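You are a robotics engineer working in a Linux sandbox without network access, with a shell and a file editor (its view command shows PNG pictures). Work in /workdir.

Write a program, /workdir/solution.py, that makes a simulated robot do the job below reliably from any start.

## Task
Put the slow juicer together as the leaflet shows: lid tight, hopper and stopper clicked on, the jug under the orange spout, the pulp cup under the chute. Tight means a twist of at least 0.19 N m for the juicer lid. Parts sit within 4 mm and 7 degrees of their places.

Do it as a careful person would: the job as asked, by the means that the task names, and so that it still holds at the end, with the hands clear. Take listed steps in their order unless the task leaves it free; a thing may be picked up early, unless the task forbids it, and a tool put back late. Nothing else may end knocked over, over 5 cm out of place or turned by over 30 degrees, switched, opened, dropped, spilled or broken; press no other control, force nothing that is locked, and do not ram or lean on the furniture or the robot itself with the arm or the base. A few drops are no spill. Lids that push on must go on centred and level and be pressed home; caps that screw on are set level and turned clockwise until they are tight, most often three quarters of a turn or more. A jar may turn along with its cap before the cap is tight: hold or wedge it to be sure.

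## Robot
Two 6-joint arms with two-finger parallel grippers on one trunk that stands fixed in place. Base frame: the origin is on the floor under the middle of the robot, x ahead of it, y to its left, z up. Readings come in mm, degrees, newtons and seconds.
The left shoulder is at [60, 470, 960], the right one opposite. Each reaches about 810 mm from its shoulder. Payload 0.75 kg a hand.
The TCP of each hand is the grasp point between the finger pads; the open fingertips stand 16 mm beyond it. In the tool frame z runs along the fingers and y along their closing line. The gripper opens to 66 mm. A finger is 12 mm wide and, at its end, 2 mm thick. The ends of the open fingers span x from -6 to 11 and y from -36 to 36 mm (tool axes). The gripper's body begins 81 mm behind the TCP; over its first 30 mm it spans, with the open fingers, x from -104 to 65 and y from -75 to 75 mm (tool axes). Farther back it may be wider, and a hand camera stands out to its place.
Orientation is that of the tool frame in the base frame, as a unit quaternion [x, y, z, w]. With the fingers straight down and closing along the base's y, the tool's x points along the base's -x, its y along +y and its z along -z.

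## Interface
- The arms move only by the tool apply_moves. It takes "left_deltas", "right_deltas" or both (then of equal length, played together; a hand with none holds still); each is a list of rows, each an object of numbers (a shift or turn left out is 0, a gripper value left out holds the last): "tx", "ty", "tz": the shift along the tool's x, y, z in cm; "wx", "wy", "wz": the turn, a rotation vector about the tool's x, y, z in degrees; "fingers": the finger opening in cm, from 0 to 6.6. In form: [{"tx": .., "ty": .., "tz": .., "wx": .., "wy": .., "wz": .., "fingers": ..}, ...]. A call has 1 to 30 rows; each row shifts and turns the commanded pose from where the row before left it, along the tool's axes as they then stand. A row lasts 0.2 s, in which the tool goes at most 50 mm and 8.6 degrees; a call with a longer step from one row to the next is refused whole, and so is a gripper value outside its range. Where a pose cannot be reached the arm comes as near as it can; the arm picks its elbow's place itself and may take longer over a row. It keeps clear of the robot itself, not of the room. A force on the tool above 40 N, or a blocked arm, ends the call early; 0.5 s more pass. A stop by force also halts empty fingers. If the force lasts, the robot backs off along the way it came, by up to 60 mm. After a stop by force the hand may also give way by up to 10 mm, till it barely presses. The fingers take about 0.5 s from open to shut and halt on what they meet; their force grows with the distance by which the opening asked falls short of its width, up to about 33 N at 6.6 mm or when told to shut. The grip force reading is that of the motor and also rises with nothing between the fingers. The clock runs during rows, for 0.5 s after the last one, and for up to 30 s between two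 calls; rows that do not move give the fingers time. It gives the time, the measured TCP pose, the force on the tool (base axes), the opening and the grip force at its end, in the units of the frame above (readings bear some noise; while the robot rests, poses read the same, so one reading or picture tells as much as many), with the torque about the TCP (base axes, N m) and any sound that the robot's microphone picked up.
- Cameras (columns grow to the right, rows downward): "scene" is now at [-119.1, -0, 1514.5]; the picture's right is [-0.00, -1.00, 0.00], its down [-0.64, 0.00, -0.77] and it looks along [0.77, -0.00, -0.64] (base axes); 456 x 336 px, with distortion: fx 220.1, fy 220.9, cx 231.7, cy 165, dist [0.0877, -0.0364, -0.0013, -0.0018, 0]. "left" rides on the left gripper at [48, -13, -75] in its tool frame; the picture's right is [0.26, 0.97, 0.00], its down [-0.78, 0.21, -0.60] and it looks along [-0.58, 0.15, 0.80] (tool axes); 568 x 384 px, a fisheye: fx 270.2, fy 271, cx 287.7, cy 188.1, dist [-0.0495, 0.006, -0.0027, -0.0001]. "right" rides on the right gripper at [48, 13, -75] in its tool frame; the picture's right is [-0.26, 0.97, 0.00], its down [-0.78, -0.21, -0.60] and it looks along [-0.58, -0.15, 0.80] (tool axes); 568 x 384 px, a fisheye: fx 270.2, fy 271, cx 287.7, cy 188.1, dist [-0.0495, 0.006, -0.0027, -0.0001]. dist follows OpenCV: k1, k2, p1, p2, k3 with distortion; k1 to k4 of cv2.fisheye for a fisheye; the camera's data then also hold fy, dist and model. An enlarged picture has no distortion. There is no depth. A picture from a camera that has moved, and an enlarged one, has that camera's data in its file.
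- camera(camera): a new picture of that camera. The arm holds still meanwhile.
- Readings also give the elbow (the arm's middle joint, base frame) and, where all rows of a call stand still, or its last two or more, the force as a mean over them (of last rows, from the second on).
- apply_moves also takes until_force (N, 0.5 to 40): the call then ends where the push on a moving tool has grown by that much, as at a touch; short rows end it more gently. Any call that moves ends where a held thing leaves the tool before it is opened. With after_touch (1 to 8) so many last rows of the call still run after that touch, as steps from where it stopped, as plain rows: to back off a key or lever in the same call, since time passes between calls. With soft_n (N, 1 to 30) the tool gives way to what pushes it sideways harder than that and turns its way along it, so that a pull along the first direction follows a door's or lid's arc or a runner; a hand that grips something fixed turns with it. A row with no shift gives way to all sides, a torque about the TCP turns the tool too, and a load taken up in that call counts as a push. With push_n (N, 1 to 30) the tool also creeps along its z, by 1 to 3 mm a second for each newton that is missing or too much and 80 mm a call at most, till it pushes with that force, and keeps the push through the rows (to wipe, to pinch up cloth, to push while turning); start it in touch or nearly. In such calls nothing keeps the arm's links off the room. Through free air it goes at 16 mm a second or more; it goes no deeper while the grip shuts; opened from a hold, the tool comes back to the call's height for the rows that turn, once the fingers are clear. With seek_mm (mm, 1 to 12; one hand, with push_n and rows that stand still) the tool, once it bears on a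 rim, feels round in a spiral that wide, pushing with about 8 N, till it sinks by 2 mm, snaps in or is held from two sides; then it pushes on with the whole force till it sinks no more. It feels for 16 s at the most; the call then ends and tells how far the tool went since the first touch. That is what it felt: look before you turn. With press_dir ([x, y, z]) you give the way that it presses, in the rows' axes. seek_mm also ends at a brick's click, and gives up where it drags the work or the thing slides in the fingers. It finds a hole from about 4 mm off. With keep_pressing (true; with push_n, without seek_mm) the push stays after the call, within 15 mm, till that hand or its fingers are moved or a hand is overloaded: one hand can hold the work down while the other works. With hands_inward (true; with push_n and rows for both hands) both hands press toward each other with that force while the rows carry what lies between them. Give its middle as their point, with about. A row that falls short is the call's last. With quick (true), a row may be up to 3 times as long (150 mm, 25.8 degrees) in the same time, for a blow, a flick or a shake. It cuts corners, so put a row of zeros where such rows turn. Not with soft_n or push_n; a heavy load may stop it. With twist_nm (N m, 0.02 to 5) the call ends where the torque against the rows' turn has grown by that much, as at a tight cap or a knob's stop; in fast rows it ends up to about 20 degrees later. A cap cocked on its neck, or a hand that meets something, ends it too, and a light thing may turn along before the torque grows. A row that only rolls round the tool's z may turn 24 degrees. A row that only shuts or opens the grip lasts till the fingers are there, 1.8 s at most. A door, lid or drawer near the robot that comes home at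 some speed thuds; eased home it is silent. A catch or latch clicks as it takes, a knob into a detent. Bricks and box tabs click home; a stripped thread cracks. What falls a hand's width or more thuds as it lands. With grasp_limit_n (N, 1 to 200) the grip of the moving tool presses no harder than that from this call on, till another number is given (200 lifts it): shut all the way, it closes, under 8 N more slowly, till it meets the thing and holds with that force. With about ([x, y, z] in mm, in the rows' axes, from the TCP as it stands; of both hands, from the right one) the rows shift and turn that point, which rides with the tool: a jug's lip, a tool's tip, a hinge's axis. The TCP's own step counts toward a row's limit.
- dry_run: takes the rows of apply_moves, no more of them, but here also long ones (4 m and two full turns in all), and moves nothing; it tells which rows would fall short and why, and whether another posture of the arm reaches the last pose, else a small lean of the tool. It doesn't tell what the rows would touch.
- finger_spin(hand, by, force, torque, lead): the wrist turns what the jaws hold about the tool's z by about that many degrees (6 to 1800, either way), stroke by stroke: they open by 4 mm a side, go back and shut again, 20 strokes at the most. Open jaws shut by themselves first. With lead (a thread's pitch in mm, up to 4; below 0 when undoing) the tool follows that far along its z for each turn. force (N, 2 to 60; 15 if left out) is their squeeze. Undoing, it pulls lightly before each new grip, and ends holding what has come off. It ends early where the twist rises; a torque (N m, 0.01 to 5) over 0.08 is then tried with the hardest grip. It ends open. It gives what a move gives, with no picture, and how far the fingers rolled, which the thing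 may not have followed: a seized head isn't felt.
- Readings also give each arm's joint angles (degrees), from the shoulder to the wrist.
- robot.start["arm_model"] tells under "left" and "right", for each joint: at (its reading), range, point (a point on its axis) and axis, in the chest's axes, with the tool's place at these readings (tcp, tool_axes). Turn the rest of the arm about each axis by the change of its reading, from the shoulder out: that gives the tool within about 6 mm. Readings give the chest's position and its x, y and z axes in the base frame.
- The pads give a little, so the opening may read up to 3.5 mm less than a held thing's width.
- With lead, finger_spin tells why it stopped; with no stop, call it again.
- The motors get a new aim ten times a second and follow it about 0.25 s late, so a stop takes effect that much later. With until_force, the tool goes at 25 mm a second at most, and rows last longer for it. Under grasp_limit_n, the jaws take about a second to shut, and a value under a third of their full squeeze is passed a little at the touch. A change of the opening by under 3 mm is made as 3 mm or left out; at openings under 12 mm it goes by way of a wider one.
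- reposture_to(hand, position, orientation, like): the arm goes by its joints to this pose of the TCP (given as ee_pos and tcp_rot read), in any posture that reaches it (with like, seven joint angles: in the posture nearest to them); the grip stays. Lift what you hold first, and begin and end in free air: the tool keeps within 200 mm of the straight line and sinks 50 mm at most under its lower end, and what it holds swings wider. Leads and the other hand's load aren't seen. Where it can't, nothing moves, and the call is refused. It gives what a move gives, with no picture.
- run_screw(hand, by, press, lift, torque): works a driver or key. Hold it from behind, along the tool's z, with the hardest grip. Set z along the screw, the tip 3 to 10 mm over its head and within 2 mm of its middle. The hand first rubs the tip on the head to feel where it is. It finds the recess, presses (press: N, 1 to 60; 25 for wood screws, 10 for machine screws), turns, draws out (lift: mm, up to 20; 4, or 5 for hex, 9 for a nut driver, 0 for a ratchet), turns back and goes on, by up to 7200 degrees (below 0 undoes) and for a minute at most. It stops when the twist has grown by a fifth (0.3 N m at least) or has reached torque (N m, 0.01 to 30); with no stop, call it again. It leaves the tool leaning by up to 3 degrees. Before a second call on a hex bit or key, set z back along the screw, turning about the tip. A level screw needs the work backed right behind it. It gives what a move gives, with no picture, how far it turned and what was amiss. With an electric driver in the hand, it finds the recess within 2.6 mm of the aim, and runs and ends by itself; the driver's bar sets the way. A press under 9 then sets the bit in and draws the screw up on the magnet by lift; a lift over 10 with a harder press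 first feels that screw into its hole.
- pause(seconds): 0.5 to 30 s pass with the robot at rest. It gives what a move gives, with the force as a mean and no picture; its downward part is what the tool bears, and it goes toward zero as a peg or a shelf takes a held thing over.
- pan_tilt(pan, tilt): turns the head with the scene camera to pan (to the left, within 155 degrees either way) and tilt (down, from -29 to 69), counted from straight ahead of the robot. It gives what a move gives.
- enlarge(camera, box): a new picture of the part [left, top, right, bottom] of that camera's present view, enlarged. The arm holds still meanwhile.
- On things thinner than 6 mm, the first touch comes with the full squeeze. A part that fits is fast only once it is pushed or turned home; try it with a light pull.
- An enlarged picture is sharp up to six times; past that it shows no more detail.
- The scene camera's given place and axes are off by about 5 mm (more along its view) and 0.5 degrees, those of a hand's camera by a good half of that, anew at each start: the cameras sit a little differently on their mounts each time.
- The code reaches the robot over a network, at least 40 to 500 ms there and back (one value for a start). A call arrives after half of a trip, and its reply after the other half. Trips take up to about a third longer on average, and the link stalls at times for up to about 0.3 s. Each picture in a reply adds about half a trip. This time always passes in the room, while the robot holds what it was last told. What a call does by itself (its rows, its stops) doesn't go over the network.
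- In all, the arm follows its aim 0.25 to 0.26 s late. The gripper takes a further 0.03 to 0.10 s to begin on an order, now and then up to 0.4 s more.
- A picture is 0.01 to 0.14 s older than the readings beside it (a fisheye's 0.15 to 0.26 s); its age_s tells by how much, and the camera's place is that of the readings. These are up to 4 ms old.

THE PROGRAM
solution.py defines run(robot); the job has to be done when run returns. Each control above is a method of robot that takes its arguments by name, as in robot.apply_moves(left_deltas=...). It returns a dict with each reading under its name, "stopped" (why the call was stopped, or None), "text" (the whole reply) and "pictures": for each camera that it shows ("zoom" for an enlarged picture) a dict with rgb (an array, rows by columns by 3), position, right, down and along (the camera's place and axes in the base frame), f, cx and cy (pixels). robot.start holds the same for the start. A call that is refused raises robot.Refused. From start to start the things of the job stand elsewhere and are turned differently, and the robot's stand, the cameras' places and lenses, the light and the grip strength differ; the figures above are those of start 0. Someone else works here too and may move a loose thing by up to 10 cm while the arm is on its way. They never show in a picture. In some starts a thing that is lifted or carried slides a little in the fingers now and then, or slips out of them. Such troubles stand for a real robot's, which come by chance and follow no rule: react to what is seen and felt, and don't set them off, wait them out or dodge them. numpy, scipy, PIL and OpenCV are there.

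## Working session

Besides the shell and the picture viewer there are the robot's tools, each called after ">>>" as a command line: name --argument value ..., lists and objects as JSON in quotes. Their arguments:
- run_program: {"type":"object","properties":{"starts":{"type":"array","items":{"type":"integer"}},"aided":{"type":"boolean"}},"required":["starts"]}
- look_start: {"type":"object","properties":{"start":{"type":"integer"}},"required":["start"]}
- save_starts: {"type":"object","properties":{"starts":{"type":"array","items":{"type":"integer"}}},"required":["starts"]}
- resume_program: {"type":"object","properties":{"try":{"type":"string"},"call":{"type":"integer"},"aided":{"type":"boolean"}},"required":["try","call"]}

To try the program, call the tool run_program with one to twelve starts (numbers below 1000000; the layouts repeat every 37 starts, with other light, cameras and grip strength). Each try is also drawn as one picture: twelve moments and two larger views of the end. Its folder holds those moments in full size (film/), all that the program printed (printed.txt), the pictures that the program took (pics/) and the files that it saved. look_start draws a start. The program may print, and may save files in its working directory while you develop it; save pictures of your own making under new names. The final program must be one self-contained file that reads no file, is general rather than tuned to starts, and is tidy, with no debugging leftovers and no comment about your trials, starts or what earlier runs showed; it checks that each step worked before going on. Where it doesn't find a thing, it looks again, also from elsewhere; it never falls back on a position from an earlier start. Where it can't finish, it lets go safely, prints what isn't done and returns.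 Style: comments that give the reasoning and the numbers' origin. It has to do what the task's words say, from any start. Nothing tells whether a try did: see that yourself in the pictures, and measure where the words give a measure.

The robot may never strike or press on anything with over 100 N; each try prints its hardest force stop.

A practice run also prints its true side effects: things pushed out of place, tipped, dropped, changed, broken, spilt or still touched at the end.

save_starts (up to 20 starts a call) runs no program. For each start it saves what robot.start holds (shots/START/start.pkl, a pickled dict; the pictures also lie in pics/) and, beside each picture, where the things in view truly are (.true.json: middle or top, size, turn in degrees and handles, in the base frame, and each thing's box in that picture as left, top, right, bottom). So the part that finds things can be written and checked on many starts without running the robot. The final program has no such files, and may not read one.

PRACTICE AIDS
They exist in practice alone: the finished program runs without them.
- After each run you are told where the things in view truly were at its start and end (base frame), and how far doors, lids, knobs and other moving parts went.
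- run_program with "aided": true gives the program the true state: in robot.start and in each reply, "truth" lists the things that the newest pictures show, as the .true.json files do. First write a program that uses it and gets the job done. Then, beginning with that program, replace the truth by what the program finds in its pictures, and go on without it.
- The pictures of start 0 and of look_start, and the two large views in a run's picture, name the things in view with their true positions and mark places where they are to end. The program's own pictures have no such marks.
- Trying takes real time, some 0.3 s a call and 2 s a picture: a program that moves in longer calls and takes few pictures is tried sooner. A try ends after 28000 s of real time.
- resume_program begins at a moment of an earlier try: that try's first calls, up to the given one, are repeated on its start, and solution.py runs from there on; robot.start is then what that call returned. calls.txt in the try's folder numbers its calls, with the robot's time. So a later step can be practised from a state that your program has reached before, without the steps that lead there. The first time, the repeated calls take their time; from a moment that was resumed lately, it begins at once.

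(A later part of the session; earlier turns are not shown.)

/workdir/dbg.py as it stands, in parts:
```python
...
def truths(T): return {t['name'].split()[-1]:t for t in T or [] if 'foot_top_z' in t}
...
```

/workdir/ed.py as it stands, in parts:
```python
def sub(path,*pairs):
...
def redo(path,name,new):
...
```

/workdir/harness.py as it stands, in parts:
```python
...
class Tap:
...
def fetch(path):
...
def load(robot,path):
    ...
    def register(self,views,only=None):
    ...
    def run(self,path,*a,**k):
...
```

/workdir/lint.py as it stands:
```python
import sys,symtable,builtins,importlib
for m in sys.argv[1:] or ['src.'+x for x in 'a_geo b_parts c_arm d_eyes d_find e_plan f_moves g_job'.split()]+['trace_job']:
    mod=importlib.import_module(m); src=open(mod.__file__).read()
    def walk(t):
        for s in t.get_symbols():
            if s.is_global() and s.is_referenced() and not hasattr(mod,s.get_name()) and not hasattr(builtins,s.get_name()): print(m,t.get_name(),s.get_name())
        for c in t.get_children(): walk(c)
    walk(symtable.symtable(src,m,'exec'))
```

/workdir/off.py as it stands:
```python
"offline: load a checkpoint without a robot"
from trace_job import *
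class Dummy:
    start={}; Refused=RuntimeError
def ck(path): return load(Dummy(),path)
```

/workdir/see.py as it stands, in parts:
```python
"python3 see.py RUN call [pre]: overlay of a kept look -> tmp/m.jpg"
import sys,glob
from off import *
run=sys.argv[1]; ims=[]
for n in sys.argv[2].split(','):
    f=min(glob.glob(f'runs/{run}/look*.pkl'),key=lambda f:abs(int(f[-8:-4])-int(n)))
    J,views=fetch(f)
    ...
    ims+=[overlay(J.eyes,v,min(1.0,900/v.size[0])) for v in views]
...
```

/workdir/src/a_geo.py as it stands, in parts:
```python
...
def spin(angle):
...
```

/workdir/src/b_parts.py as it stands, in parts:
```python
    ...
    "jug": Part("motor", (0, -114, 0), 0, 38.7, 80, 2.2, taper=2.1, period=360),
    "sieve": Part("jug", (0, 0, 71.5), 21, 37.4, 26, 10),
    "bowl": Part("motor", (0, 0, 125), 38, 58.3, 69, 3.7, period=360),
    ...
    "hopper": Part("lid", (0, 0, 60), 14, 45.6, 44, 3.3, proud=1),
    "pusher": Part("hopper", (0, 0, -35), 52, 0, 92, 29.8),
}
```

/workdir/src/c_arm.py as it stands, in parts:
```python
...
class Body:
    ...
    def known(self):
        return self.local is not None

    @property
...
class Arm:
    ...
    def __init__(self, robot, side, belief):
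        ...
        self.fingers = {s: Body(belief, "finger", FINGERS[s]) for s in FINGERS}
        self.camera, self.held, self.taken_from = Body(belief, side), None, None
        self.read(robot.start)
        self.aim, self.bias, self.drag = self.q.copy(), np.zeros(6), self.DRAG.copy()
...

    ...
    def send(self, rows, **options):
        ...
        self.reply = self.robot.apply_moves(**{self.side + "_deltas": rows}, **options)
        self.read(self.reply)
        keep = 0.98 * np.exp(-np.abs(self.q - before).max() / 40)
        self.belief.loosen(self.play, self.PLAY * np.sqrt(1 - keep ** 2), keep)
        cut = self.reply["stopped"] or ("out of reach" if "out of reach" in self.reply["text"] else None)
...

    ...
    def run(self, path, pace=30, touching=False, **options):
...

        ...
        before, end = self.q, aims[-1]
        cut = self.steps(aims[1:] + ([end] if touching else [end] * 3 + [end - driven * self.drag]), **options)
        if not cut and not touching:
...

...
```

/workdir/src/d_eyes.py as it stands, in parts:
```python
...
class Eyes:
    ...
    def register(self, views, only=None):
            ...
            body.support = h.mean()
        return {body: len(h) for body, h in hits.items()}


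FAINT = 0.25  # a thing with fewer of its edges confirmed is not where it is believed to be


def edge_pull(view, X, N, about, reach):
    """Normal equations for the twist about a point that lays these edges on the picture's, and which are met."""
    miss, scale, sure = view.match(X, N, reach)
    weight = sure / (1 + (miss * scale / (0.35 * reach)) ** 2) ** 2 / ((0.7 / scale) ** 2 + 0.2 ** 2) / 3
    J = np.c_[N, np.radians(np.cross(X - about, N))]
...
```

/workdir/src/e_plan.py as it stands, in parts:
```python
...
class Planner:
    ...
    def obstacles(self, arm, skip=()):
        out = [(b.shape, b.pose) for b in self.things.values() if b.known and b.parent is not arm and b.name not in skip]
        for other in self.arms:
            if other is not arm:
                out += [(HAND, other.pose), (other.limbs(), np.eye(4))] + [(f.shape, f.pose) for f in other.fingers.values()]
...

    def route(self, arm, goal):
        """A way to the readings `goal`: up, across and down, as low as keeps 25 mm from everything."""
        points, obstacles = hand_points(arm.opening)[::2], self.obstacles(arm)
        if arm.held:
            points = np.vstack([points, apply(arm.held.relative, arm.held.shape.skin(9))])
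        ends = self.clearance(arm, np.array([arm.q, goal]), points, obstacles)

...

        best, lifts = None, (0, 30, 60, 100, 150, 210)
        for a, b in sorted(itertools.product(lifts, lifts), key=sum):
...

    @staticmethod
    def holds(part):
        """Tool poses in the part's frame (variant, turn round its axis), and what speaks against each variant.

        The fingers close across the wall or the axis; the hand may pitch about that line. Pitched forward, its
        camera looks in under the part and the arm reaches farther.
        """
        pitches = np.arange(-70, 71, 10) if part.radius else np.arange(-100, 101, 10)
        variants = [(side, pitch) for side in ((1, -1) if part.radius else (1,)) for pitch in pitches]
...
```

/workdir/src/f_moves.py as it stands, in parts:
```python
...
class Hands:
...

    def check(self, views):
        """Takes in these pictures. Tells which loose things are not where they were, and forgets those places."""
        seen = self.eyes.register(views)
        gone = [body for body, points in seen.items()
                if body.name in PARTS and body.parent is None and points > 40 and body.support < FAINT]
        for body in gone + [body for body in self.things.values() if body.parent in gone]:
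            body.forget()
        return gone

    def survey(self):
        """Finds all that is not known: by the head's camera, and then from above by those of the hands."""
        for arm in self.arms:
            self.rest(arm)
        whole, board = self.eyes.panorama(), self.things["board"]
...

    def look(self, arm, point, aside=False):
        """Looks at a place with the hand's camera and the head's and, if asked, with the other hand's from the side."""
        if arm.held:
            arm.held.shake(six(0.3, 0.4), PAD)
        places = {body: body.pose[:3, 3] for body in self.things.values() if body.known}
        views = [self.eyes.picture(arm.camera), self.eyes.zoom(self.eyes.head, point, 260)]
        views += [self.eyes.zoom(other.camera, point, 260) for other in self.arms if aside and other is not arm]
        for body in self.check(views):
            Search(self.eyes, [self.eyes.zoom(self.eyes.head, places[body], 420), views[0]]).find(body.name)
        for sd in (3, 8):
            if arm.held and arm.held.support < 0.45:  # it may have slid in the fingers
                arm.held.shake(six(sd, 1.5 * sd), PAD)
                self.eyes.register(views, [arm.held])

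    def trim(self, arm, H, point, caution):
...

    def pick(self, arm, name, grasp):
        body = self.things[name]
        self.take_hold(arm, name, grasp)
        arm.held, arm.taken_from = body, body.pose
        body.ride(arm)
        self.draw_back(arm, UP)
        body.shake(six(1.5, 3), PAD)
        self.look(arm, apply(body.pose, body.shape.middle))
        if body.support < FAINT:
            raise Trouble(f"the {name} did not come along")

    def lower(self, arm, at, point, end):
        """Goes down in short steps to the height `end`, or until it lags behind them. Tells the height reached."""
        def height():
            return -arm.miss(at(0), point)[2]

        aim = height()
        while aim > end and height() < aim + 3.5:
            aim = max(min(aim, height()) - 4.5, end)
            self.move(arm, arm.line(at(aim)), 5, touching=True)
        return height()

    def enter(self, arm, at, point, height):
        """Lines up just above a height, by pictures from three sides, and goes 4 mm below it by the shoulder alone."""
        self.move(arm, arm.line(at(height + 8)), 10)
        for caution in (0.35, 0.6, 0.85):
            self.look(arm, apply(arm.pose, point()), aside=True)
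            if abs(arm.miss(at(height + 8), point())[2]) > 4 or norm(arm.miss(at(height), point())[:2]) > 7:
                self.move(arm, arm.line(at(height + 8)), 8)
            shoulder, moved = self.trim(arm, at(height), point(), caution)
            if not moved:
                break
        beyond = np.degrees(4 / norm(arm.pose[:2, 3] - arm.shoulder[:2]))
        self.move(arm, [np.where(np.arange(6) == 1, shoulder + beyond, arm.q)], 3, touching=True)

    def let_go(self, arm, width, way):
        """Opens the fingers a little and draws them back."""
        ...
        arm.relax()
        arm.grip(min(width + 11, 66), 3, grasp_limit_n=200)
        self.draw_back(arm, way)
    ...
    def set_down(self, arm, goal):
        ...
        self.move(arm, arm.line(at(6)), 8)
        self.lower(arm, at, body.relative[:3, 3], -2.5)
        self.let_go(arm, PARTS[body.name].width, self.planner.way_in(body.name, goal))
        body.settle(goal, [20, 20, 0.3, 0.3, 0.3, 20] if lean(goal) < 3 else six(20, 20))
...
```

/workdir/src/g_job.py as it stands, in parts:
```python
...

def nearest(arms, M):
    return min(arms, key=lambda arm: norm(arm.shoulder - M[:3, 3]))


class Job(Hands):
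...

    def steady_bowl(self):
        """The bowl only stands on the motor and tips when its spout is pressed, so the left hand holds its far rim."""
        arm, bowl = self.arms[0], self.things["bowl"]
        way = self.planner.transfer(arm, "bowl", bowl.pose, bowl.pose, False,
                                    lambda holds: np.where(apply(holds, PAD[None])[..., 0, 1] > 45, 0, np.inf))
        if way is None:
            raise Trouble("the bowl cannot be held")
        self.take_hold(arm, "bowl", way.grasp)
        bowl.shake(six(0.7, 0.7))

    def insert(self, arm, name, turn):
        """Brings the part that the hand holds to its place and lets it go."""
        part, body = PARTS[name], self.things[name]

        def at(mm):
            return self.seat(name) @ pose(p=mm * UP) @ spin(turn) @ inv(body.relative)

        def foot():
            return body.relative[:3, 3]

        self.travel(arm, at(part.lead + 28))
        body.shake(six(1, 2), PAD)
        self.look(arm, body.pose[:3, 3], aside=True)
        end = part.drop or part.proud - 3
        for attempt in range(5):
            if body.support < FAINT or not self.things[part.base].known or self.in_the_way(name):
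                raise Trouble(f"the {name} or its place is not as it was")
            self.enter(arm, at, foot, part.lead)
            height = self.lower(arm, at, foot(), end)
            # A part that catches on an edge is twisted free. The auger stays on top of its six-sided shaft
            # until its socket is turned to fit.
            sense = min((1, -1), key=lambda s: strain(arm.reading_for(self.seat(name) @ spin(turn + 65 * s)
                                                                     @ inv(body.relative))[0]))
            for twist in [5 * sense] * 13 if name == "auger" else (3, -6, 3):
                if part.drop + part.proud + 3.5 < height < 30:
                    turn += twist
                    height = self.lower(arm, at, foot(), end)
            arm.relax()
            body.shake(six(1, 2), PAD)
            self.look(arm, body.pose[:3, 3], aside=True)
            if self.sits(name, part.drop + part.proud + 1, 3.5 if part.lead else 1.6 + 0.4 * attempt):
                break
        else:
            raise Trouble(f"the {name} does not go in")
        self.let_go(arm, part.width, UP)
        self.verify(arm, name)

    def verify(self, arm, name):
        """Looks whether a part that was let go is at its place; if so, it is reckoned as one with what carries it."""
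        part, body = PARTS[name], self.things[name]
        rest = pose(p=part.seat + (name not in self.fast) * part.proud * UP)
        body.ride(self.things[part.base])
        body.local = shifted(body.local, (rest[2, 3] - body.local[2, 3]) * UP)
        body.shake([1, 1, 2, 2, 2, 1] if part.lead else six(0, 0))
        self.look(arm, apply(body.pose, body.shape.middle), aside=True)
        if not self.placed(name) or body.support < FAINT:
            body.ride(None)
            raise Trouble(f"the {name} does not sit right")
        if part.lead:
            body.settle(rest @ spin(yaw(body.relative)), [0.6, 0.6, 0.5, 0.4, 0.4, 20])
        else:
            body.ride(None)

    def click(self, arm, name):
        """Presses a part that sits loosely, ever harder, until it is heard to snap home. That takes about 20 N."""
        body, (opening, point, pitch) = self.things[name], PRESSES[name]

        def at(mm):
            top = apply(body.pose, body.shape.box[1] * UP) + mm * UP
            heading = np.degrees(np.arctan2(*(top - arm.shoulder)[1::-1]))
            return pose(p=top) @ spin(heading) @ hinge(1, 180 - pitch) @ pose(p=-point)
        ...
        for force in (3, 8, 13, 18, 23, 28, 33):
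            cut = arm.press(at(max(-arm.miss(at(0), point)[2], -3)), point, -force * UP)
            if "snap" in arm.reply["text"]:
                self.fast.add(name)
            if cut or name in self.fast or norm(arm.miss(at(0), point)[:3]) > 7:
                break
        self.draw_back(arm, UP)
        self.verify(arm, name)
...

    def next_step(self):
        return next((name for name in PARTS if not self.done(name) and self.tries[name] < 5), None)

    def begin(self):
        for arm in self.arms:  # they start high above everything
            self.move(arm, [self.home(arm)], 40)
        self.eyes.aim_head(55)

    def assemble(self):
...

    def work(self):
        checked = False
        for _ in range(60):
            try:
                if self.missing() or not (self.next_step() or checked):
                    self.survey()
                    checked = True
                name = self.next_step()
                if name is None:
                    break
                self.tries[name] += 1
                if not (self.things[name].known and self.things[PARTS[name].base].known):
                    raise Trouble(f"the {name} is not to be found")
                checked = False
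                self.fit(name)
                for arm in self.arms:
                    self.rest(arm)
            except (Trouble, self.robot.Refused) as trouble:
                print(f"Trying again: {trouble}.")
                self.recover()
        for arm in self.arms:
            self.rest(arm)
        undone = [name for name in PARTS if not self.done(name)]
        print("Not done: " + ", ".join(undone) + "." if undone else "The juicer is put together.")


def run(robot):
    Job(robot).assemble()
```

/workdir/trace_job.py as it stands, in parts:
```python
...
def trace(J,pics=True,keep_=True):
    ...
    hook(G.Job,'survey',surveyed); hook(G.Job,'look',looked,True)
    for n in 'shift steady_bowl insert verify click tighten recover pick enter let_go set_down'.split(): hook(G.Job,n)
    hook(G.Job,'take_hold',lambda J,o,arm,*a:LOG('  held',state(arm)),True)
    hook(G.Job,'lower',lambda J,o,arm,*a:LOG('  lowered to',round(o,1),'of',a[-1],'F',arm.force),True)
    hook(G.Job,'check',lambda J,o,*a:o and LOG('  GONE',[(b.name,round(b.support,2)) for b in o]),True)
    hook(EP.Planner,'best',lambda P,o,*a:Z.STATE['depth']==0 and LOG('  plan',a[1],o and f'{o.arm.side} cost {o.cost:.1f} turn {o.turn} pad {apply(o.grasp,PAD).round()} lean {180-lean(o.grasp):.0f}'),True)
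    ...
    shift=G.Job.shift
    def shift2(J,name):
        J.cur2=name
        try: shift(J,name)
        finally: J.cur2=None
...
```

```bash
cd /workdir; python3 sends.py 033_start0 230 250; python3 see.py 033_start0 243,249 pre; grep -i -E "jug|sieve" runs/033_start0/*.txt | grep -v log.txt | head
```

```text
runs/033_start0/look0230.pkl
231 r 5 [ 51.2  41.8  68.6 -15.8  79.8 134.5] [-0.2  0.1  0.2  0.4 -0.1 -0.1] [ 383.7 -146.7  893.9] [ 1.  3. -1.]
232 r 5 [ 51.2  41.8  68.6 -15.9  79.8 135.6] [-0.2  0.1  0.2  0.3 -0.1 -0.2] [ 384.1 -146.9  894.1] [ 1.  0. -0.]
233 r 5 [ 51.2  41.8  68.6 -15.9  79.8 135.3] [-0.2  0.1  0.2  0.3 -0.1  0.1] [ 384.  -146.9  894.1] [2. 1. 0.]
234 r 5 [ 51.3  43.3  68.6 -15.8  80.  135.2] [-0.2 -0.7  0.2  0.4  0.  -0. ] [ 382.2 -148.5  882.1] [-5. -6.  1.]
235 r 3 [ 51.1  43.4  69.1 -15.5  78.5 133.5] [ 0.1 -0.7 -0.3  0.3  0.2  0. ] [ 383.2 -146.8  878.2] [2. 2. 4.]
236 r 3 [ 51.1  43.9  69.2 -15.8  78.  133.5] [ 0.  -0.6 -0.5  0.5  0.4 -0.5] [ 384.2 -147.4  873. ] [1. 2. 4.]
237 r 2 [ 51.   44.2  69.7 -15.7  77.2 133.6] [-0.1 -0.7 -0.3  0.6  0.3 -0.6] [ 384.2 -147.9  868.5] [1. 2. 5.]
238 r 2 [ 51.   44.4  69.7 -15.8  77.  133.7] [-0.1 -0.9 -0.5  0.5  0.6 -0.7] [ 384.7 -147.7  866.8] [1. 3. 9.]
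239 r 2 [ 51.   44.4  69.8 -15.8  77.  133.8] [-0.1 -1.  -0.6  0.5  0.7 -0.7] [ 384.7 -147.8  866.8] [0. 2. 9.]
240 r 1 [ 51.1  44.4  69.7 -16.   77.  133.8] [-0.2  0.2  0.3  0.1 -0.1 -0. ] [ 384.7 -147.6  866.9] [-0. -1.  1.]
244 r 1 [ 51.   44.3  69.7 -15.7  76.9 133.8] [-0.1  0.1  0.3  0.4 -0.1  0.1] [ 384.5 -147.2  867.1] [-2. -0. -2.]
245 r 4 [ 51.   44.3  69.6 -15.7  77.1 133.8] [-0.1  0.2  0.2  0.4  0.1  0.1] [ 384.8 -147.   867.8] [-2. -4. -1.]
246 r 8 [ 51.1  41.5  66.6 -15.4  82.5 132.2] [-0.1  0.3  0.4  0.3 -0.4  0.2] [ 384.4 -145.8  906. ] [ 3.  3. -2.]
```

View /workdir/tmp/m.jpg

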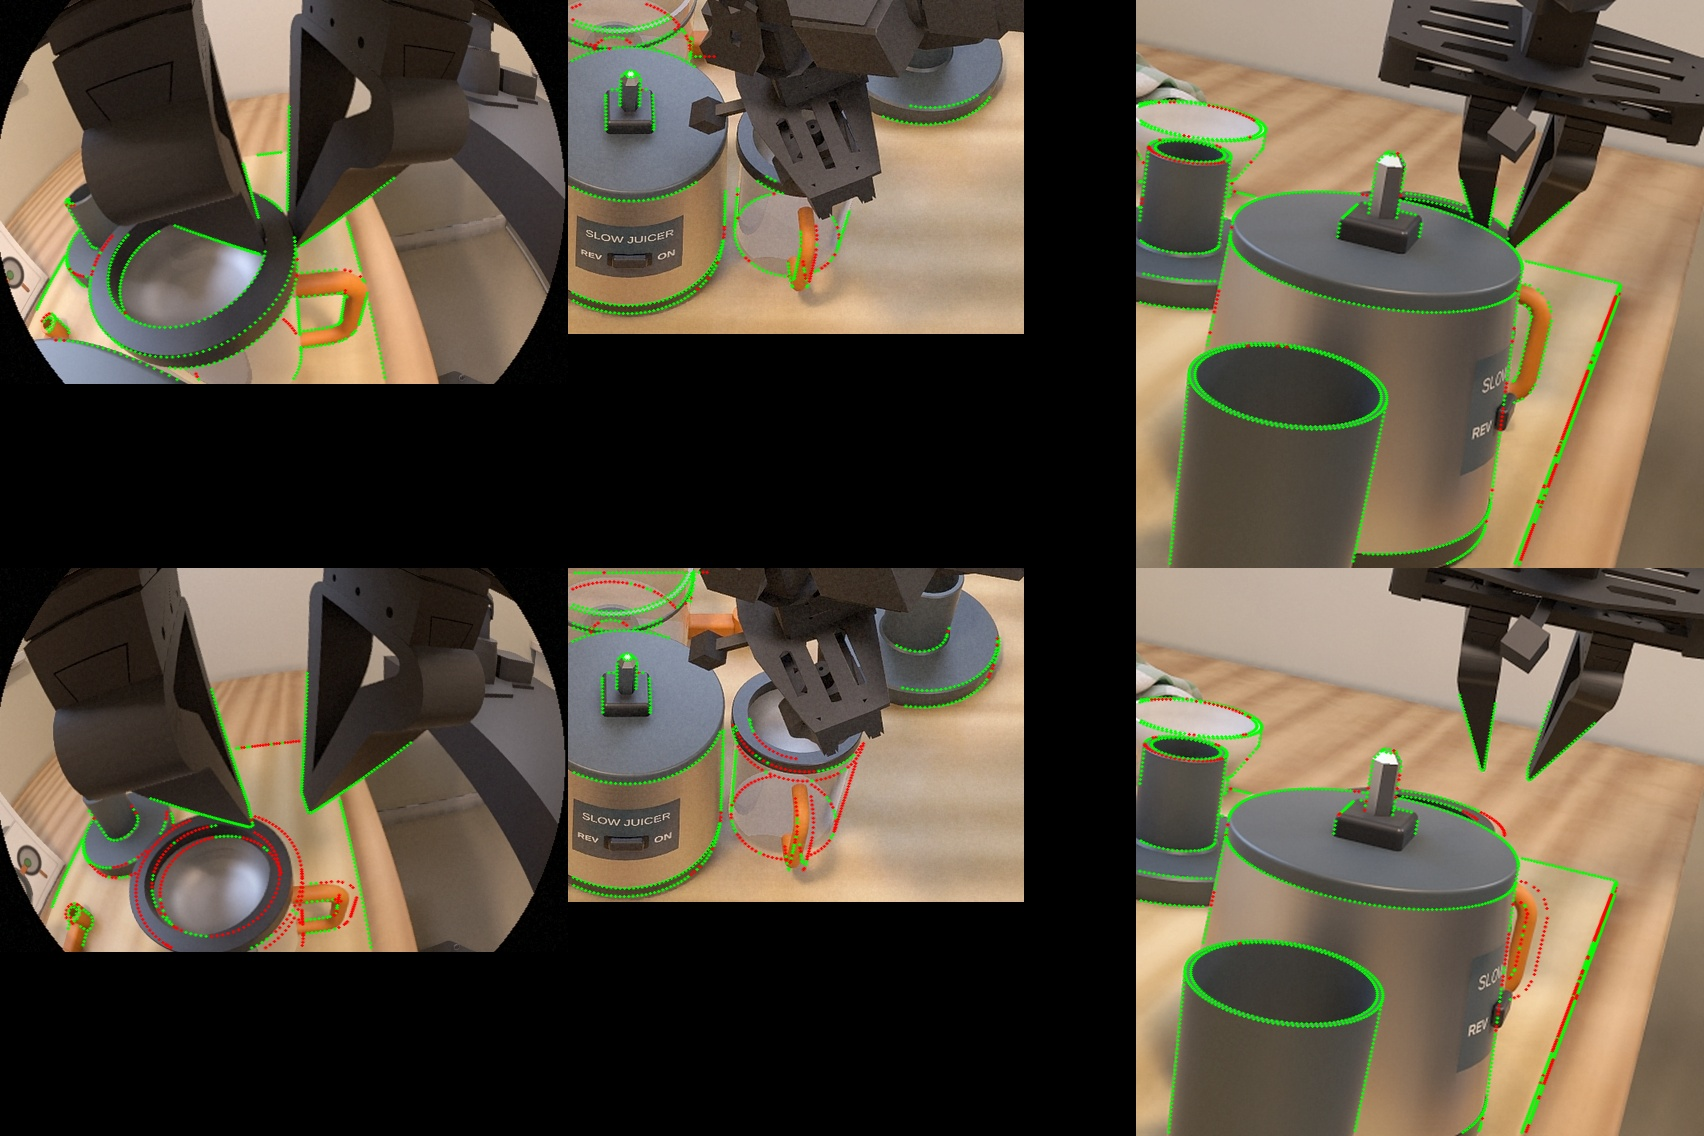

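```bash
cd /workdir; cat > tmp/a.py <<'E'
from off import *
for n in (243,249):
    J,v=fetch(f'runs/033_start0/look{n:04d}.pkl'); T=J.robot.truth
    print([(k,np.array(T[k]['centre'])-T['motor']['centre'],T[k]['yaw']) for k in ('jug','sieve')])
a=J.arms[1]; print(a.bias.round(2),a.drag.round(2))
E
python3 -c "exec(open('tmp/a.py').read())"; ls runs/033_start0 | grep -v -E "^(look|ck_)"; sed -n '243,247p' runs/033_start0/calls.txt | cut -c1-600
```

```text
[('jug', array([ -14., -113.,  -35.]), -91.0), ('sieve', array([   3., -112.,    6.]), 167.0)]
[('jug', array([  -9., -112.,  -35.]), -91.0), ('sieve', array([   8., -111.,    6.]), 165.0)]
[-0.21 -0.23  0.28  0.27 -0.38  0.07] [0.12 1.06 0.35 0.21 0.21 0.18]
calls.txt
film
film.png
log.txt
pics
printed.txt
runs.txt
sends.txt
solution.py
243 341.4 s enlarge
244 343.2 s apply_moves
245 344.8 s apply_moves
246 347.1 s apply_moves
247 347.2 s camera
```

```bash
cd /workdir; cat dbg.py | head -40; cat > tmp/a.py <<'E'
from off import *
import json,glob
for s in range(20):
    T={}
    for f in glob.glob(f'shots/{s}/pics/*.true.json'):
        d=json.load(open(f)); T.update(truths(d if isinstance(d,list) else d.get('things',d)))
    m=np.array(T['motor']['centre'][:2])
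    print(s,m.astype(int),' '.join(f"{n[:3]}({int(T[n]['centre'][0]-m[0])},{int(T[n]['centre'][1]-m[1])})" if n in T else n[:3]+'?' for n in PARTS))
E
python3 -c "exec(open('tmp/a.py').read())"
```

```text
from src.d_eyes import *
import pickle,time
from mont import mont
np.set_printoptions(precision=2,suppress=True,linewidth=200)
def truepose(t):
    n=t['name'].split()[-1]
    M=pose(rot([0,0,t['yaw']+90]),t['centre'])
    M=M@pose(p=(*dict(jug=(16,0),bowl=(0,6)).get(n,(0,0)),0)); M[2,3]=t['foot_top_z'][0]
    return M
def truths(T): return {t['name'].split()[-1]:t for t in T or [] if 'foot_top_z' in t}
def overlay(eyes,view,scale=1.5,flip=None,gamma=0.75):
    rgb=(255*(view.lens['rgb']/255.)**gamma).astype(np.uint8)
    im=cv2.resize(np.ascontiguousarray(rgb[:,:,::-1]),None,fx=scale,fy=scale,interpolation=cv2.INTER_CUBIC)
    for v,b,X,N in eyes.sights([view]):
        M=b.pose; X=apply(M,X); hit=edge_pull(view,X,N@M[:3,:3].T,X[0],2.5)[2]
        for (u,w),h in zip((view.project(X)+0.5)*scale-0.5,hit):
            cv2.circle(im,(int(round(u*16)),int(round(w*16))),15,(0,255,0) if h>0.3 else (0,0,255),-1,cv2.LINE_AA,4)
    return im[::-1,::-1].copy() if (view.camera.name!='scene' if flip is None else flip) else im
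0 [421 -30] cup(58,262) jug(3,-353) sie(17,-164) bow(183,-1) sto(-15,257) cag(183,195) str(253,362) aug(99,433) lid(169,-227) hop(221,-381) pus(9,433)
1 [421 120] cup(-30,330) jug(-1,-388) sie(3,-171) bow(183,-1) sto(-45,413) cag(183,195) str(183,335) aug(65,370) lid(183,-215) hop(148,-378) pus(-19,246)
2 [471 -80] cup(-78,394) jug(-70,-378) sie(-16,-175) bow(183,-1) sto(29,422) cag(197,189) str(175,387) aug(55,222) lid(162,-202) hop(194,-380) pus(-43,222)
3 [371  20] cup(-34,372) jug(-5,-424) sie(-42,-195) bow(183,-1) sto(189,289) cag(183,195) str(195,380) aug(55,222) lid(159,-210) hop(199,-379) pus(-43,222)
4 [471 -30] cup(-106,339) jug(-23,-331) sie(8,-211) bow(183,-1) sto(51,233) cag(183,195) str(250,395) aug(49,432) lid(183,-215) hop(101,-361) pus(-46,243)
5 [471  70] cup(67,339) jug(-16,-371) sie(-70,-171) bow(183,-1) sto(-46,412) cag(183,195) str(205,375) aug(72,235) lid(183,-215) hop(131,-442) pus(-55,333)
6 [371 120] cup(-53,263) jug(10,-373) sie(-43,-165) bow(183,-1) sto(87,386) cag(183,195) str(239,361) aug(61,260) lid(183,-215) hop(155,-383) pus(-37,425)
7 [421  70] cup(50,234) jug(-1,-377) sie(-78,-175) bow(183,-1) sto(60,396) cag(183,195) str(196,417) aug(-57,230) lid(183,-215) hop(187,-379) pus(-10,470)
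8 [421  20] cup(68,337) jug(-26,-330) sie(35,-218) bow(183,-1) sto(-19,407) cag(160,186) str(226,412) aug(55,222) lid(183,-215) hop(128,-422) pus(-42,238)
9 [371  20] cup(-78,386) jug(-14,-344) sie(-47,-180) bow(183,-1) sto(17,314) cag(183,195) str(270,345) aug(55,222) lid(151,-223) hop(146,-398) pus(-50,266)
10 [471  70] cup(-57,382) jug(25,-372) sie(-46,-233) bow(183,-1) sto(116,319) cag(183,195) str(148,419) aug(55,222) lid(183,-215) hop(203,-358) pus(-44,293)
11 [421  20] cup(-9,380) jug(-39,-421) sie(6,-185) bow(183,-1) sto(-41,275) cag(183,195) str(273,375) aug(55,222) lid(183,-215) hop(204,-376) pus(97,423)
12 [371 120] cup(-47,425) jug(12,-363) sie(-6,-195) bow(183,-1) sto(41,356) cag(183,195) str(244,391) aug(55,222) lid(149,-203) hop(223,-378) pus(-44,236)
13 [421 -30] cup(-64,260) jug(-67,-359) sie(2,-233) bow(183,-1) sto(157,432) cag(183,195) str(275,342) aug(-36,430) lid(183,-215) hop(158,-433) pus(146,372)
14 [421  70] cup(-57,342) jug(-69,-319) sie(-25,-166) bow(183,-1) sto(50,371) cag(183,195) str(214,336) aug(77,286) lid(157,-225) hop(110,-430) pus(-30,240)
15 [371  70] cup(-12,383) jug(-69,-380) sie(-76,-171) bow(183,-1) sto(-18,297) cag(183,195) str(199,367) aug(81,225) lid(183,-215) hop(138,-415) pus(-43,222)
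16 [421 -30] cup(-69,342) jug(-13,-365) sie(-40,-165) bow(183,-1) sto(94,413) cag(183,195) str(272,358) aug(55,222) lid(183,-215) hop(225,-342) pus(-44,233)
17 [421 -30] cup(-67,419) jug(-16,-379) sie(-81,-160) bow(183,-1) sto(144,420) cag(183,195) str(183,335) aug(71,282) lid(183,-215) hop(200,-373) pus(-33,244)
18 [371  20] cup(-43,376) jug(-63,-342) sie(-22,-208) bow(183,-1) sto(86,301) cag(183,195) str(179,435) aug(55,222) lid(183,-215) hop(215,-371) pus(-77,237)
19 [371 -30] cup(32,434) jug(-23,-331) sie(47,-199) bow(183,-1) sto(271,301) cag(183,195) str(164,331) aug(55,222) lid(183,-215) hop(158,-429) pus(-60,242)
```

```bash
cd /workdir; cat tmp/lag.py; grep -h -B1 -A3 "pick .* pusher" runs/033_start{2,3,7}/log.txt | cut -c1-140 | head -30; grep -h "held" runs/033_start*/log.txt | awk '{print $4}' | sort -n | uniq -c | awk '{printf "%s:%s ",$2,$1}'
```

```text
import sys; sys.path.insert(0,'/workdir')
from off import *
import glob
J=ck('runs/032_start1/ck_0016_cup.pkl'); arm=J.arms[0]
out=[]
for ri,run in enumerate(sys.argv[1:]):
    S=np.loadtxt(run+'/sends.txt'); S={int(r[0]):r for r in S}
    prev={}
    for line in open(run+'/runs.txt'):
        w=line.split(); n,side,touch=int(w[0]),w[1],int(w[2]); v=np.array(w[3:],float).reshape(6,6); q0,w0,g,q,bias,drag=v
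        if not touch and n in S and side in prev and not ('start4' in run and n>654):
            r=S[n]; aim=r[4:10]; d0=prev[side]
            reach=norm(arm.tool(q)[:2,3]-arm.shoulder[:2])
            for j in (1,2,4):
                if 0.8<abs(g-q0)[j] and np.abs(g-q0).max()<14:
                    way=np.sign(g-q0)[j]; out.append((ri,side=='left',r[2],j,way,reach,(q-aim)[j]-way*d0[j],*q))
        prev[side]=drag
out=np.array(out); np.save('tmp/lag.npy',out)
im=np.full((420,1260,3),255,np.uint8); cols=[(255,0,0),(0,160,0),(0,0,255),(200,0,200),(0,170,200),(170,170,0),(0,0,0)]
for k,j in enumerate((1,2,4)):
    s=70 if j==1 else 140; oy=320 if j==1 else 220
    for y in range(-1,5): cv2.line(im,(420*k,oy-s*y),(420*k+400,oy-s*y),(200,)*3); cv2.putText(im,str(y),(420*k,oy-s*y),0,.4,(0,0,0))
    for x in range(300,800,100): cv2.putText(im,str(x),(420*k+int((x-280)*.8)-10,415),0,.4,(0,0,0))
    for r in out[out[:,3]==j]:
        p=(420*k+int((r[5]-280)*.8),int(oy-s*r[6])); cv2.drawMarker(im,p,cols[int(r[0])],cv2.MARKER_TRIANGLE_UP if r[4]<0 else cv2.MARKER_CROSS,9 if r[2] else 5)
cv2.imwrite('tmp/m.jpg',im)
[1379]   plan pusher right cost 1.9 turn -45 pad [ 0.  0. 92.] lean 50
[1379] pick right pusher [ -5.  -5. 100.] 
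[1384]     look pusher pusher: est-true [ 5.8 -1.6 -0.1] lean 0.3/0 yaw 0.5/0 foot 756.4/757.0 sup 0.82
[1387]     look pusher pusher: est-true [ 5.9 -1.5 -0.2] lean 0.2/0 yaw 0.6/0 foot 756.3/757.0 sup 0.88
[1391]   !! Trouble('the fingers did not shut on the pusher as they should')
--
[1396]   plan pusher right cost 1.9 turn -45 pad [ 0.  0. 92.] lean 50
[1396] pick right pusher [ -5.  -5. 100.] 
[1401]     look pusher pusher: est-true [ 6.5 -1.8 -0.3] lean 0.2/0 yaw 0.6/0 foot 756.2/757.0 sup 0.90
[1404]     look pusher pusher: est-true [ 6.5 -1.8 -0.4] lean 0.2/0 yaw 0.6/0 foot 756.2/757.0 sup 0.90
[1408]   !! Trouble('the fingers did not shut on the pusher as they should')
--
[1414]   plan pusher right cost 2.0 turn -45 pad [ 0.  0. 92.] lean 50
[1414] pick right pusher [ -5.  -5. 100.] 
[1419]     look pusher pusher: est-true [ 5.8 -1.5 -0.5] lean 0.3/0 yaw 0.5/0 foot 756.0/757.0 sup 0.81
[1422]     look pusher pusher: est-true [ 5.8 -1.4 -0.5] lean 0.3/0 yaw 0.6/0 foot 756.0/757.0 sup 0.89
[1425]   !! Trouble('the fingers did not shut on the pusher as they should')
--
[1431]   plan pusher right cost 2.0 turn -60 pad [ 0.  0. 92.] lean 50
[1431] pick right pusher [ -3.  -6. 100.] 
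[1436]     look pusher pusher: est-true [ 6.1 -2.2 -0.7] lean 0.3/0 yaw 0.6/0 foot 755.8/757.0 sup 0.83
[1439]     look pusher pusher: est-true [ 6.1 -2.2 -0.7] lean 0.3/0 yaw 0.6/0 foot 755.8/757.0 sup 0.86
[1441]    held gap 25.5 grip 32.9 F [ 4.2  8.3 -0.3] q [60.4 66.1 44.3 -1.9 19.  -5.5]
--
[1089]   plan pusher left cost 1.2 turn 255 pad [ 0.  0. 92.] lean 30
[1089] pick left pusher [ -3.   0. 102.] 
[1094]     look pusher pusher: est-true [0.1 4.5 0.1] lean 0.3/0 yaw -0.6/0 foot 756.6/757.0 sup 0.87
[1097]     look pusher pusher: est-true [0.2 4.5 0.1] lean 0.3/0 yaw -0.6/0 foot 756.6/757.0 sup 0.87
[1101]    held gap 25.6 grip 33.5 F [ 0.4 -1.6  0.2] q [-51.5  14.4 123.5  43.9  32.9 -91.9]
--
gap:83 2.4:1 3.1:1 3.9:1 4.1:1 9.4:1 15.6:1 16.0:1 16.1:1 25.5:1 25.6:1 49.0:2 49.1:1 
```

```bash
cd /workdir; cp -r src tmp/src_033; cat > tmp/e1.py <<'E'
from ed import *
sub('b_parts','Part("jug", (0, 0, 71.5), 21, 37.4, 26, 10)','Part("jug", (0, 0, 71.5), 21, 37.4, 28.5, 10, drop=3)',
    '52, 0, 92, 29.8)','52, 0, 92, 26.5)')
sub('c_arm','''        return self.local is not None
''','''        return self.local is not None and (not isinstance(self.parent, Body) or self.parent.known)
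''',
'''        self.camera, self.held, self.taken_from = Body(belief, side), None, None
''','''        self.camera, self.held, self.taken_from, self.snapped = Body(belief, side), None, None, False
''',
'''        self.read(self.reply)
''','''        self.read(self.reply)
        self.snapped |= "snap" in self.reply["text"]
''',
'''[end] * 3 + [end - driven * self.drag]), **options)''','''[end] * 3 + [end - driven * self.friction(last)]), **options)''')
redo('c_arm','lag','''
    def burden(self, q):
        """How hard the shoulder works: 0 near the body, 1 at a reach of 710 mm. Its sag and friction grow with it."""
        return (max(norm(self.tool(q)[:2, 3] - self.shoulder[:2]) - 330, 0) / 380) ** 2

    def friction(self, q):
        return self.drag * [1, 1 + 0.6 * self.burden(q), 1, 1, 1, 1]

    def lag(self, q, way):
        """Reading less aim for joints that last moved in the given ways."""
        return np.array([0, 0.2 + 1.6 * self.burden(q), 0.05, 0, 0.15, 0]) + self.bias - way * self.friction(q)
''')
redo('c_arm','press','''
    def pressing(self, H, point, force):
        """Readings past H by what each joint gives under a force (base axes) at a point that rides on the tool.

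        A plain step downward would push mostly along the fingers, where the arm is stiffest, and shove the work aside.
        """
        levers = (carry(-apply(H, point)) @ self.jacobian())[:3]
        return self.reading_for(H)[0] + np.degrees(force @ levers) / 1000 / self.STIFFNESS
''')
sub('d_eyes','''        return {body: len(h) for body, h in hits.items()}
''','''        return {body: len(h) for body, h in hits.items()}

    def refit(self, views, body, sd, about=None):
        """Fits a thing afresh from a wider doubt, and keeps that only if it explains the pictures clearly better."""
        before = self.belief.x.copy(), self.belief.cov.copy(), body.support
        body.shake(sd, about)
        self.register(views, [body] + [b for b in self.things.values() if b.known and b.parent is body])
        if body.support < max(before[2] + 0.08, 0.45):
            self.belief.x, self.belief.cov, body.support = before
''')
sub('e_plan','lifts = None, (0, 30, 60, 100, 150, 210)','lifts = None, (0, 30, 60, 100, 150, 210, 290)',
'''    def route(self, arm, goal):
''','''    @staticmethod
    def carried(arm):
        """Points on the hand and on what it holds, in the tool frame."""
        load = [apply(arm.held.relative, arm.held.shape.skin(9))] if arm.held else []
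        return np.vstack([hand_points(arm.opening)[::2], *load])

    def route(self, arm, goal):
''',
'''        points, obstacles = hand_points(arm.opening)[::2], self.obstacles(arm)
        if arm.held:
            points = np.vstack([points, apply(arm.held.relative, arm.held.shape.skin(9))])
''','''        points, obstacles = self.carried(arm), self.obstacles(arm)
''',
'''        out = [(b.shape, b.pose) for b in self.things.values() if b.known and b.parent is not arm and b.name not in skip]
''','''        out = [(b.shape, b.pose) for b in self.things.values()
               if b.known and b.name not in skip and not (arm.held and arm.held in (b, b.parent))]
''')
redo('f_moves','check','''
    def check(self, views):
        """Takes in these pictures. Tells which loose things are not where they were, and forgets those places."""
        gone = []
        for body, points in self.eyes.register(views).items():
            if body.name in COLOURS and body.parent is None and points > 40:
                if body.support < 0.4:  # it may only have been nudged
                    self.eyes.refit(views, body, [7, 7, 0.3, 0.3, 0.3, 7])
                if body.support < FAINT:
                    gone.append((body, body.pose[:3, 3]))
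                    body.forget()
        return gone
''')
redo('f_moves','look','''
    def look(self, arm, point, aside=False):
        """Looks at a place with the hand's camera and the head's and, if asked, with the other hand's from the side."""
        if arm.held:
            arm.held.shake(six(0.3, 0.4), PAD)
        views = [self.eyes.picture(arm.camera), self.eyes.zoom(self.eyes.head, point, 260)]
        views += [self.eyes.zoom(other.camera, point, 260) for other in self.arms if aside and other is not arm]
        for body, place in self.check(views):
            Search(self.eyes, [self.eyes.zoom(self.eyes.head, place, 420), views[0]]).find(body.name)
        for sd in (3, 8):
            if arm.held and arm.held.support < 0.62:  # it may have slid in the fingers
                self.eyes.refit(views, arm.held, six(sd, 1.5 * sd), PAD)
        return views
''')
redo('f_moves','pick','''
    def pick(self, arm, name, grasp):
        body = self.things[name]
        self.take_hold(arm, name, grasp)
        arm.held, arm.taken_from = body, body.pose
        body.ride(arm)
        self.slide_near(arm)
        self.lift_clear(arm)
        body.shake(six(1.5, 3), PAD)
        self.look(arm, apply(body.pose, body.shape.middle))
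        if body.support < FAINT:
            raise Trouble(f"the {name} did not come along")

    def slide_near(self, arm):
        """Beyond a reach of some 710 mm the shoulder cannot lift a load, so that is first slid toward it."""
        inward = (arm.shoulder - arm.held.pose[:3, 3]) * [1, 1, 0]
        excess, points = norm(inward) - 685, self.planner.carried(arm)
        if excess < 15 or lean(arm.held.pose) > 3:
            return
        options, others = [], self.planner.obstacles(arm, ["board"])
        for angle, mm in itertools.product(range(-45, 46, 15), np.linspace(10, excess, 5)):
            H = shifted(arm.pose, mm * apply(spin(angle), unit(inward)))
            path = np.array([nudged(arm.pose, share * gap(arm.pose, H)) for share in (0.33, 0.67, 1)])
            free = self.planner.room(apply(path, points) + 12 * UP, others).min()
            if free > 3 and arm.reading_for(H)[1]:
                options.append((mm * np.cos(np.radians(angle)) + 2 * min(free, 10), H))
        if options:
            self.move(arm, arm.line(max(options, key=lambda option: option[0])[1]), 10, touching=True)

    def lift_clear(self, arm):
        """Goes straight up until the hand and what it holds are clear of all else."""
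        for _ in range(4):
            self.draw_back(arm, UP)
            if self.planner.clearance(arm, arm.q[None], self.planner.carried(arm), self.planner.obstacles(arm))[0] > 10:
                break
''')
redo('f_moves','lower','''
    def lower(self, arm, at, point, end, force=8):
        """Goes down in short steps to the height `end`, pressing up to a force where it sticks. Tells the height reached."""
        def height():
            return -arm.miss(at(0), point)[2]

        push = 0
        while height() > end + 1.2 and push <= force:
            before = height()
            self.move(arm, [arm.pressing(at(max(before - 5, end - 1)), point, -push * UP)], 5, touching=True)
            push = push + 4 if height() > before - 1 else max(push - 4, 0)
        return height()
''')
sub('f_moves','''        arm.relax()
        arm.grip(min(width + 11''','''        arm.grip(min(width + 11''',
'''        self.lower(arm, at, body.relative[:3, 3], -2.5)
''','''        self.lower(arm, at, body.relative[:3, 3], 0, 4)
        arm.relax()
''',
'goes 4 mm below it','goes 3 mm below it','np.degrees(4 / norm','np.degrees(3 / norm')
redo('g_job','steady_bowl','''
    def steady_bowl(self):
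        """The bowl only stands on the motor and tips when its spout is pressed, so the left hand holds its far rim."""
        def wish(holds):  # ... and leaves the spout's half to the right hand
            intrusion = np.maximum(-apply(holds, HAND.skin(14))[..., 1].min(-1), 0)
            return np.where(apply(holds, PAD[None])[..., 0, 1] > 35, (intrusion / 8) ** 2, np.inf)

        arm, bowl = self.arms[0], self.things["bowl"]
        way = self.planner.transfer(arm, "bowl", bowl.pose, bowl.pose, False, wish)
        if way is None:
            raise Trouble("the bowl cannot be held")
        self.take_hold(arm, "bowl", way.grasp)
        bowl.shake(six(0.7, 0.7))
''')
redo('g_job','insert','''
    def insert(self, arm, name, turn):
        """Brings the part that the hand holds to its place and lets it go."""
        part, body = PARTS[name], self.things[name]

        def at(mm, twist=0):
            return self.seat(name) @ pose(p=mm * UP) @ spin(turn + twist) @ inv(body.relative)

        def foot():
            return body.relative[:3, 3]

        self.travel(arm, at(part.lead + 28))
        body.shake(six(1, 2), PAD)
        self.look(arm, body.pose[:3, 3], aside=True)
        # The auger stays on top of its six-sided shaft, 19 mm high, until its socket is turned to fit; from then
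        # on it slides home by itself. Any other part that catches on an edge is twisted to and fro.
        end = part.drop + part.proud
        sense = min((1, -1), key=lambda s: strain(arm.reading_for(at(19, 65 * s))[0]))
        twists, enough = ([5 * sense] * 14, 16) if name == "auger" else ((3, -6, 3), end + 3)
        for attempt in range(5):
            if body.support < FAINT or not self.things[part.base].known or self.in_the_way(name):
                raise Trouble(f"the {name} or its place is not as it was")
            self.enter(arm, at, foot, part.lead)
            if part.lead:
                height = self.lower(arm, at, foot(), end)
                for twist in twists:
                    if enough < height < 30:
                        turn += twist
                        height = self.lower(arm, at, foot(), end, 4)
                arm.relax()
                twists = [-twist for twist in twists]
            body.shake(six(1, 2), PAD)
            self.look(arm, body.pose[:3, 3], aside=True)
            if self.sits(name, enough - 1, 3.5 if part.lead else 1.6 + 0.4 * attempt):
                break
        else:
            raise Trouble(f"the {name} does not go in")
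        self.let_go(arm, part.width, UP)
        self.verify(arm, name)
''')
redo('g_job','verify','''
    def verify(self, arm, name):
        """Looks whether a part that was let go is at its place; if so, it is reckoned as one with what carries it."""
        part, body, base = PARTS[name], self.things[name], self.things[PARTS[name].base]
        if not (body.known and base.known):
            raise Trouble(f"the {name} or its place is not as it was")
        rest = pose(p=part.seat + (name not in self.fast) * part.proud * UP)
        body.ride(base if part.lead else None)
        fall = body.local[2, 3] - rest[2, 3] if part.lead else 0
        if part.lead:
            body.local = shifted(body.local, -fall * UP)
            body.shake([1, 1, 2, 2, 2, 1])
            base.shake([1.5, 1.5, 0.1, 0.1, 0.1, 1.5] if part.base == "jug" else [0.4, 0.4, 0.1, 0.1, 0.1, 0.7])
        views = self.look(arm, apply(body.pose, body.shape.middle), aside=True)
        if body.known and (fall > 5 or body.support < 0.5):  # it may have stuck on its way down
            self.eyes.refit(views, body, [1.5, 1.5, 3 + abs(fall) / 2, 4, 4, 4])
        if not self.placed(name) or body.support < FAINT:
            if body.known:
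                body.ride(None)
            raise Trouble(f"the {name} does not sit right")
        if part.lead:
            body.settle(rest @ spin(yaw(body.relative)), [0.6, 0.6, 0.5, 0.4, 0.4, 20])
''')
sub('g_job','''            cut = arm.press(at(max(-arm.miss(at(0), point)[2], -3)), point, -force * UP)
            if "snap" in arm.reply["text"]:
                self.fast.add(name)
            if cut or name in self.fast or norm(arm.miss(at(0), point)[:3]) > 7:
                break
''','''            H = at(max(-arm.miss(at(0), point)[2], -3))
            cut = arm.snapped or arm.run([arm.pressing(H, point, -force * UP)], 5, touching=True)
            if cut or arm.snapped or norm(arm.miss(at(0), point)[:3]) > 7:
                break
        if arm.snapped:
            self.fast.add(name)
''')
redo('g_job','fit','''
    def way_to_seat(self, name):
        body = self.things[name]
        return self.planner.best(self.arms_for(name), name, body.pose, self.seat(name), True) if body.known else None

    def fit(self, name):
        """Does what is still to do of one step of the leaflet."""
        (left, right), loose = self.arms, not self.placed(name)
        left.snapped = right.snapped = False
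        if loose:
            self.fast.discard(name)
            for other in self.in_the_way(name):
                self.shift(other)
            way = self.way_to_seat(name)
            if way is None or way.cost > 12:
                self.shift(name, 1e3 if way is None else way.cost)
        if name == "stopper":
            self.steady_bowl()
        if loose:
            way = self.way_to_seat(name)
            if way is None:
                raise Trouble(f"there is no way to bring the {name} to its place")
            self.pick(way.arm, name, way.grasp)
            self.insert(way.arm, name, way.turn)
        if name == "stopper":
            self.click(right, name)
            left.relax()
            self.let_go(left, PARTS["bowl"].width, UP)
            self.things["bowl"].shake([0.5, 0.5, 0.7, 0.7, 0.7, 1])
        elif name == "hopper":
            arm = nearest(self.arms, self.seat(name))
            self.rest(self.idle(arm))
            self.click(arm, name)
        elif name == "lid":
            self.tighten()
''')
redo('g_job','shift','''
    def shift(self, name, direct=None):
        """Moves a part to a free spot from where it can be taken to its place, unless the direct way costs less."""
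        body, seat, options = self.things[name], self.seat(name), []
        if not body.known:
            raise Trouble(f"the {name} is not where it was")
        keep_free = [(SHAPES[other], self.seat(other)) for other in ("cup", "jug")]
        pair = nearest(self.arms, body.pose), nearest(self.arms_for(name), seat)
        for spot in self.planner.spots(name, pair, keep_free)[:60:2]:
            for turn in (0, 45, -45, 90, -90, 180) if PARTS[name].period else (0,):
                goal = spot @ spin(turn + yaw(body.pose))
                first = self.planner.best(self.arms, name, body.pose, goal, False)
                second = first and self.planner.best(self.arms_for(name), name, goal, seat, True)
                if second:
                    options.append((first.cost + second.cost, first, goal))
            if len(options) > 7 or any(option[0] < 4 for option in options):
                break
        cost, way, goal = min(options, key=lambda option: option[0], default=(np.inf, None, None))
        if direct and direct < min(cost, 1e3):
            return
        if way is None:
            raise Trouble(f"there is no way to move the {name}")
        self.pick(way.arm, name, way.grasp)
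        self.set_down(way.arm, goal @ spin(way.turn))
        self.rest(way.arm)
''')
redo('g_job','recover','''
    def put_away(self, arm):
        """Sets down what the hand holds: at a free spot, or else where it came from."""
        body, keep_free = arm.held, [(SHAPES[other], self.seat(other)) for other in ("cup", "jug")]
        points, obstacles = hand_points(PARTS[body.name].width + 12), self.planner.obstacles(arm)
        for spot in self.planner.spots(body.name, [arm], keep_free)[:40]:
            goals = spot @ spin(TURNS)
            (q, fine), above = (arm.reading_for(shifted(goals, mm * UP) @ inv(body.relative), 3) for mm in (0, 40))
            cost = np.where(fine & above[1] & (self.planner.clearance(arm, q, points, obstacles) > 4), strain(q), np.inf)
            if cost.min() < 8:
                return self.set_down(arm, goals[cost.argmin()])
        self.set_down(arm, arm.taken_from)

    def recover(self):
        """Empties both hands without dropping anything, and draws them back."""
        for arm in sorted(self.arms, key=lambda arm: not arm.held):
            try:
                if arm.held:
                    self.lift_clear(arm)
                    self.put_away(arm)
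                elif np.abs(arm.q - self.home(arm)).max() > 3:
                    arm.relax()
                    self.let_go(arm, arm.opening, UP)
                self.rest(arm)
            except (Trouble, self.robot.Refused) as trouble:
                print(f"While clearing the hands: {trouble}.")
''')
redo('g_job','next_step','''
    def next_step(self):
        """The first step that is not done. One that has had all its tries is passed only if its part is in place."""
        for name, part in PARTS.items():
            if not self.done(name) and not (self.tries[name] >= TRIES and self.sits(name, part.proud, 4)):
                return name
        return None
''')
redo('g_job','work','''
    def work(self):
        checked, troubles = False, 0
        while troubles < 16:
            try:
                if any(arm.held for arm in self.arms):
                    raise Trouble("a hand is not empty")
                if self.missing() or not (self.next_step() or checked):
                    self.survey()
                    checked = True
                name = self.next_step()
                if name is None or self.tries[name] >= TRIES:
                    break
                self.tries[name] += 1
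                if not (self.things[name].known and self.things[PARTS[name].base].known):
                    raise Trouble(f"the {name} is not to be found")
                checked = False
                self.fit(name)
                for arm in self.arms:
                    self.rest(arm)
            except (Trouble, self.robot.Refused) as trouble:
                print(f"Trying again: {trouble}.")
                troubles += 1
                self.recover()
        self.recover()
        undone = [name for name in PARTS if not self.done(name)]
        print("Not done: " + ", ".join(undone) + "." if undone else "The juicer is put together.")
''')
sub('g_job','''

def nearest(''','''TRIES = 5  # for each step


def nearest(''')
E
python3 tmp/e1.py 2>&1 || PYTHONPATH=/workdir python3 tmp/e1.py; python3 lint.py; sed -i "s/LOG('  GONE',\[(b.name,round(b.support,2)) for b in o\])/LOG('  GONE',[(b.name,round(float(b.support),2)) for b,_ in o])/; s/'shift steady_bowl insert verify click tighten recover pick enter let_go set_down'/'shift steady_bowl insert verify click tighten recover pick enter let_go set_down put_away'/; s/def shift2(J,name):/def shift2(J,name,*a):/; s/try: shift(J,name)/try: shift(J,name,*a)/; s/'of',a\[-1\]/'of',a[2]/" trace_job.py; python3 -c "
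import pickle
s=pickle.load(open('shots/0/start.pkl','rb')); print(s.keys()); print(s['arm_model']['left'])"
```

```text
src.b_parts top side
src.b_parts top x
src.b_parts top z
src.b_parts top y
dict_keys(['stopped', 'text', 't', 'left_ee_pos', 'left_tcp_rot', 'left_wrist_force', 'left_torque', 'left_finger_gap', 'left_finger_force', 'left_joint angles', 'left_elbow', 'right_ee_pos', 'right_tcp_rot', 'right_wrist_force', 'right_torque', 'right_finger_gap', 'right_finger_force', 'right_joint angles', 'right_elbow', 'chest position', 'chest axes', 'head pan, tilt', 'pictures', 'arm_model'])
{'at': [49.96, 6.08, 0.01, 79.6, -0.03, 95.11, 49.89], 'range': [[-175.0, 175.0], [-104.0, 70.0], [0.0, 0.0], [2.0, 178.0], [-175.0, 175.0], [-105.0, 126.0], [-175.0, 175.0]], 'point': [[60.0, 470.0, -48.0], [60.0, 470.0, 0.0], [60.0, 470.0, 0.0], [118.5, 400.3, 292.0], [246.8, 247.7, 307.1], [311.0, 171.3, 314.6], [310.1, 172.5, 209.9]], 'axis': [[0.0, 0.0, -1.0], [0.7655, 0.6434, 0.0], [0.0, 0.0, 0.0], [0.7655, 0.6434, 0.0], [-0.6416, 0.7634, -0.0753], [0.7655, 0.6434, 0.0005], [0.0084, -0.0109, 0.9999]], 'slides': [False, False, False, False, False, False, False], 'tcp': [309.4, 173.5, 114.9], 'tool_axes': [[-1.0, 0.0002, 0.0076], [0.0003, 0.9999, 0.0109], [-0.0076, 0.0109, -0.9999]]}
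```

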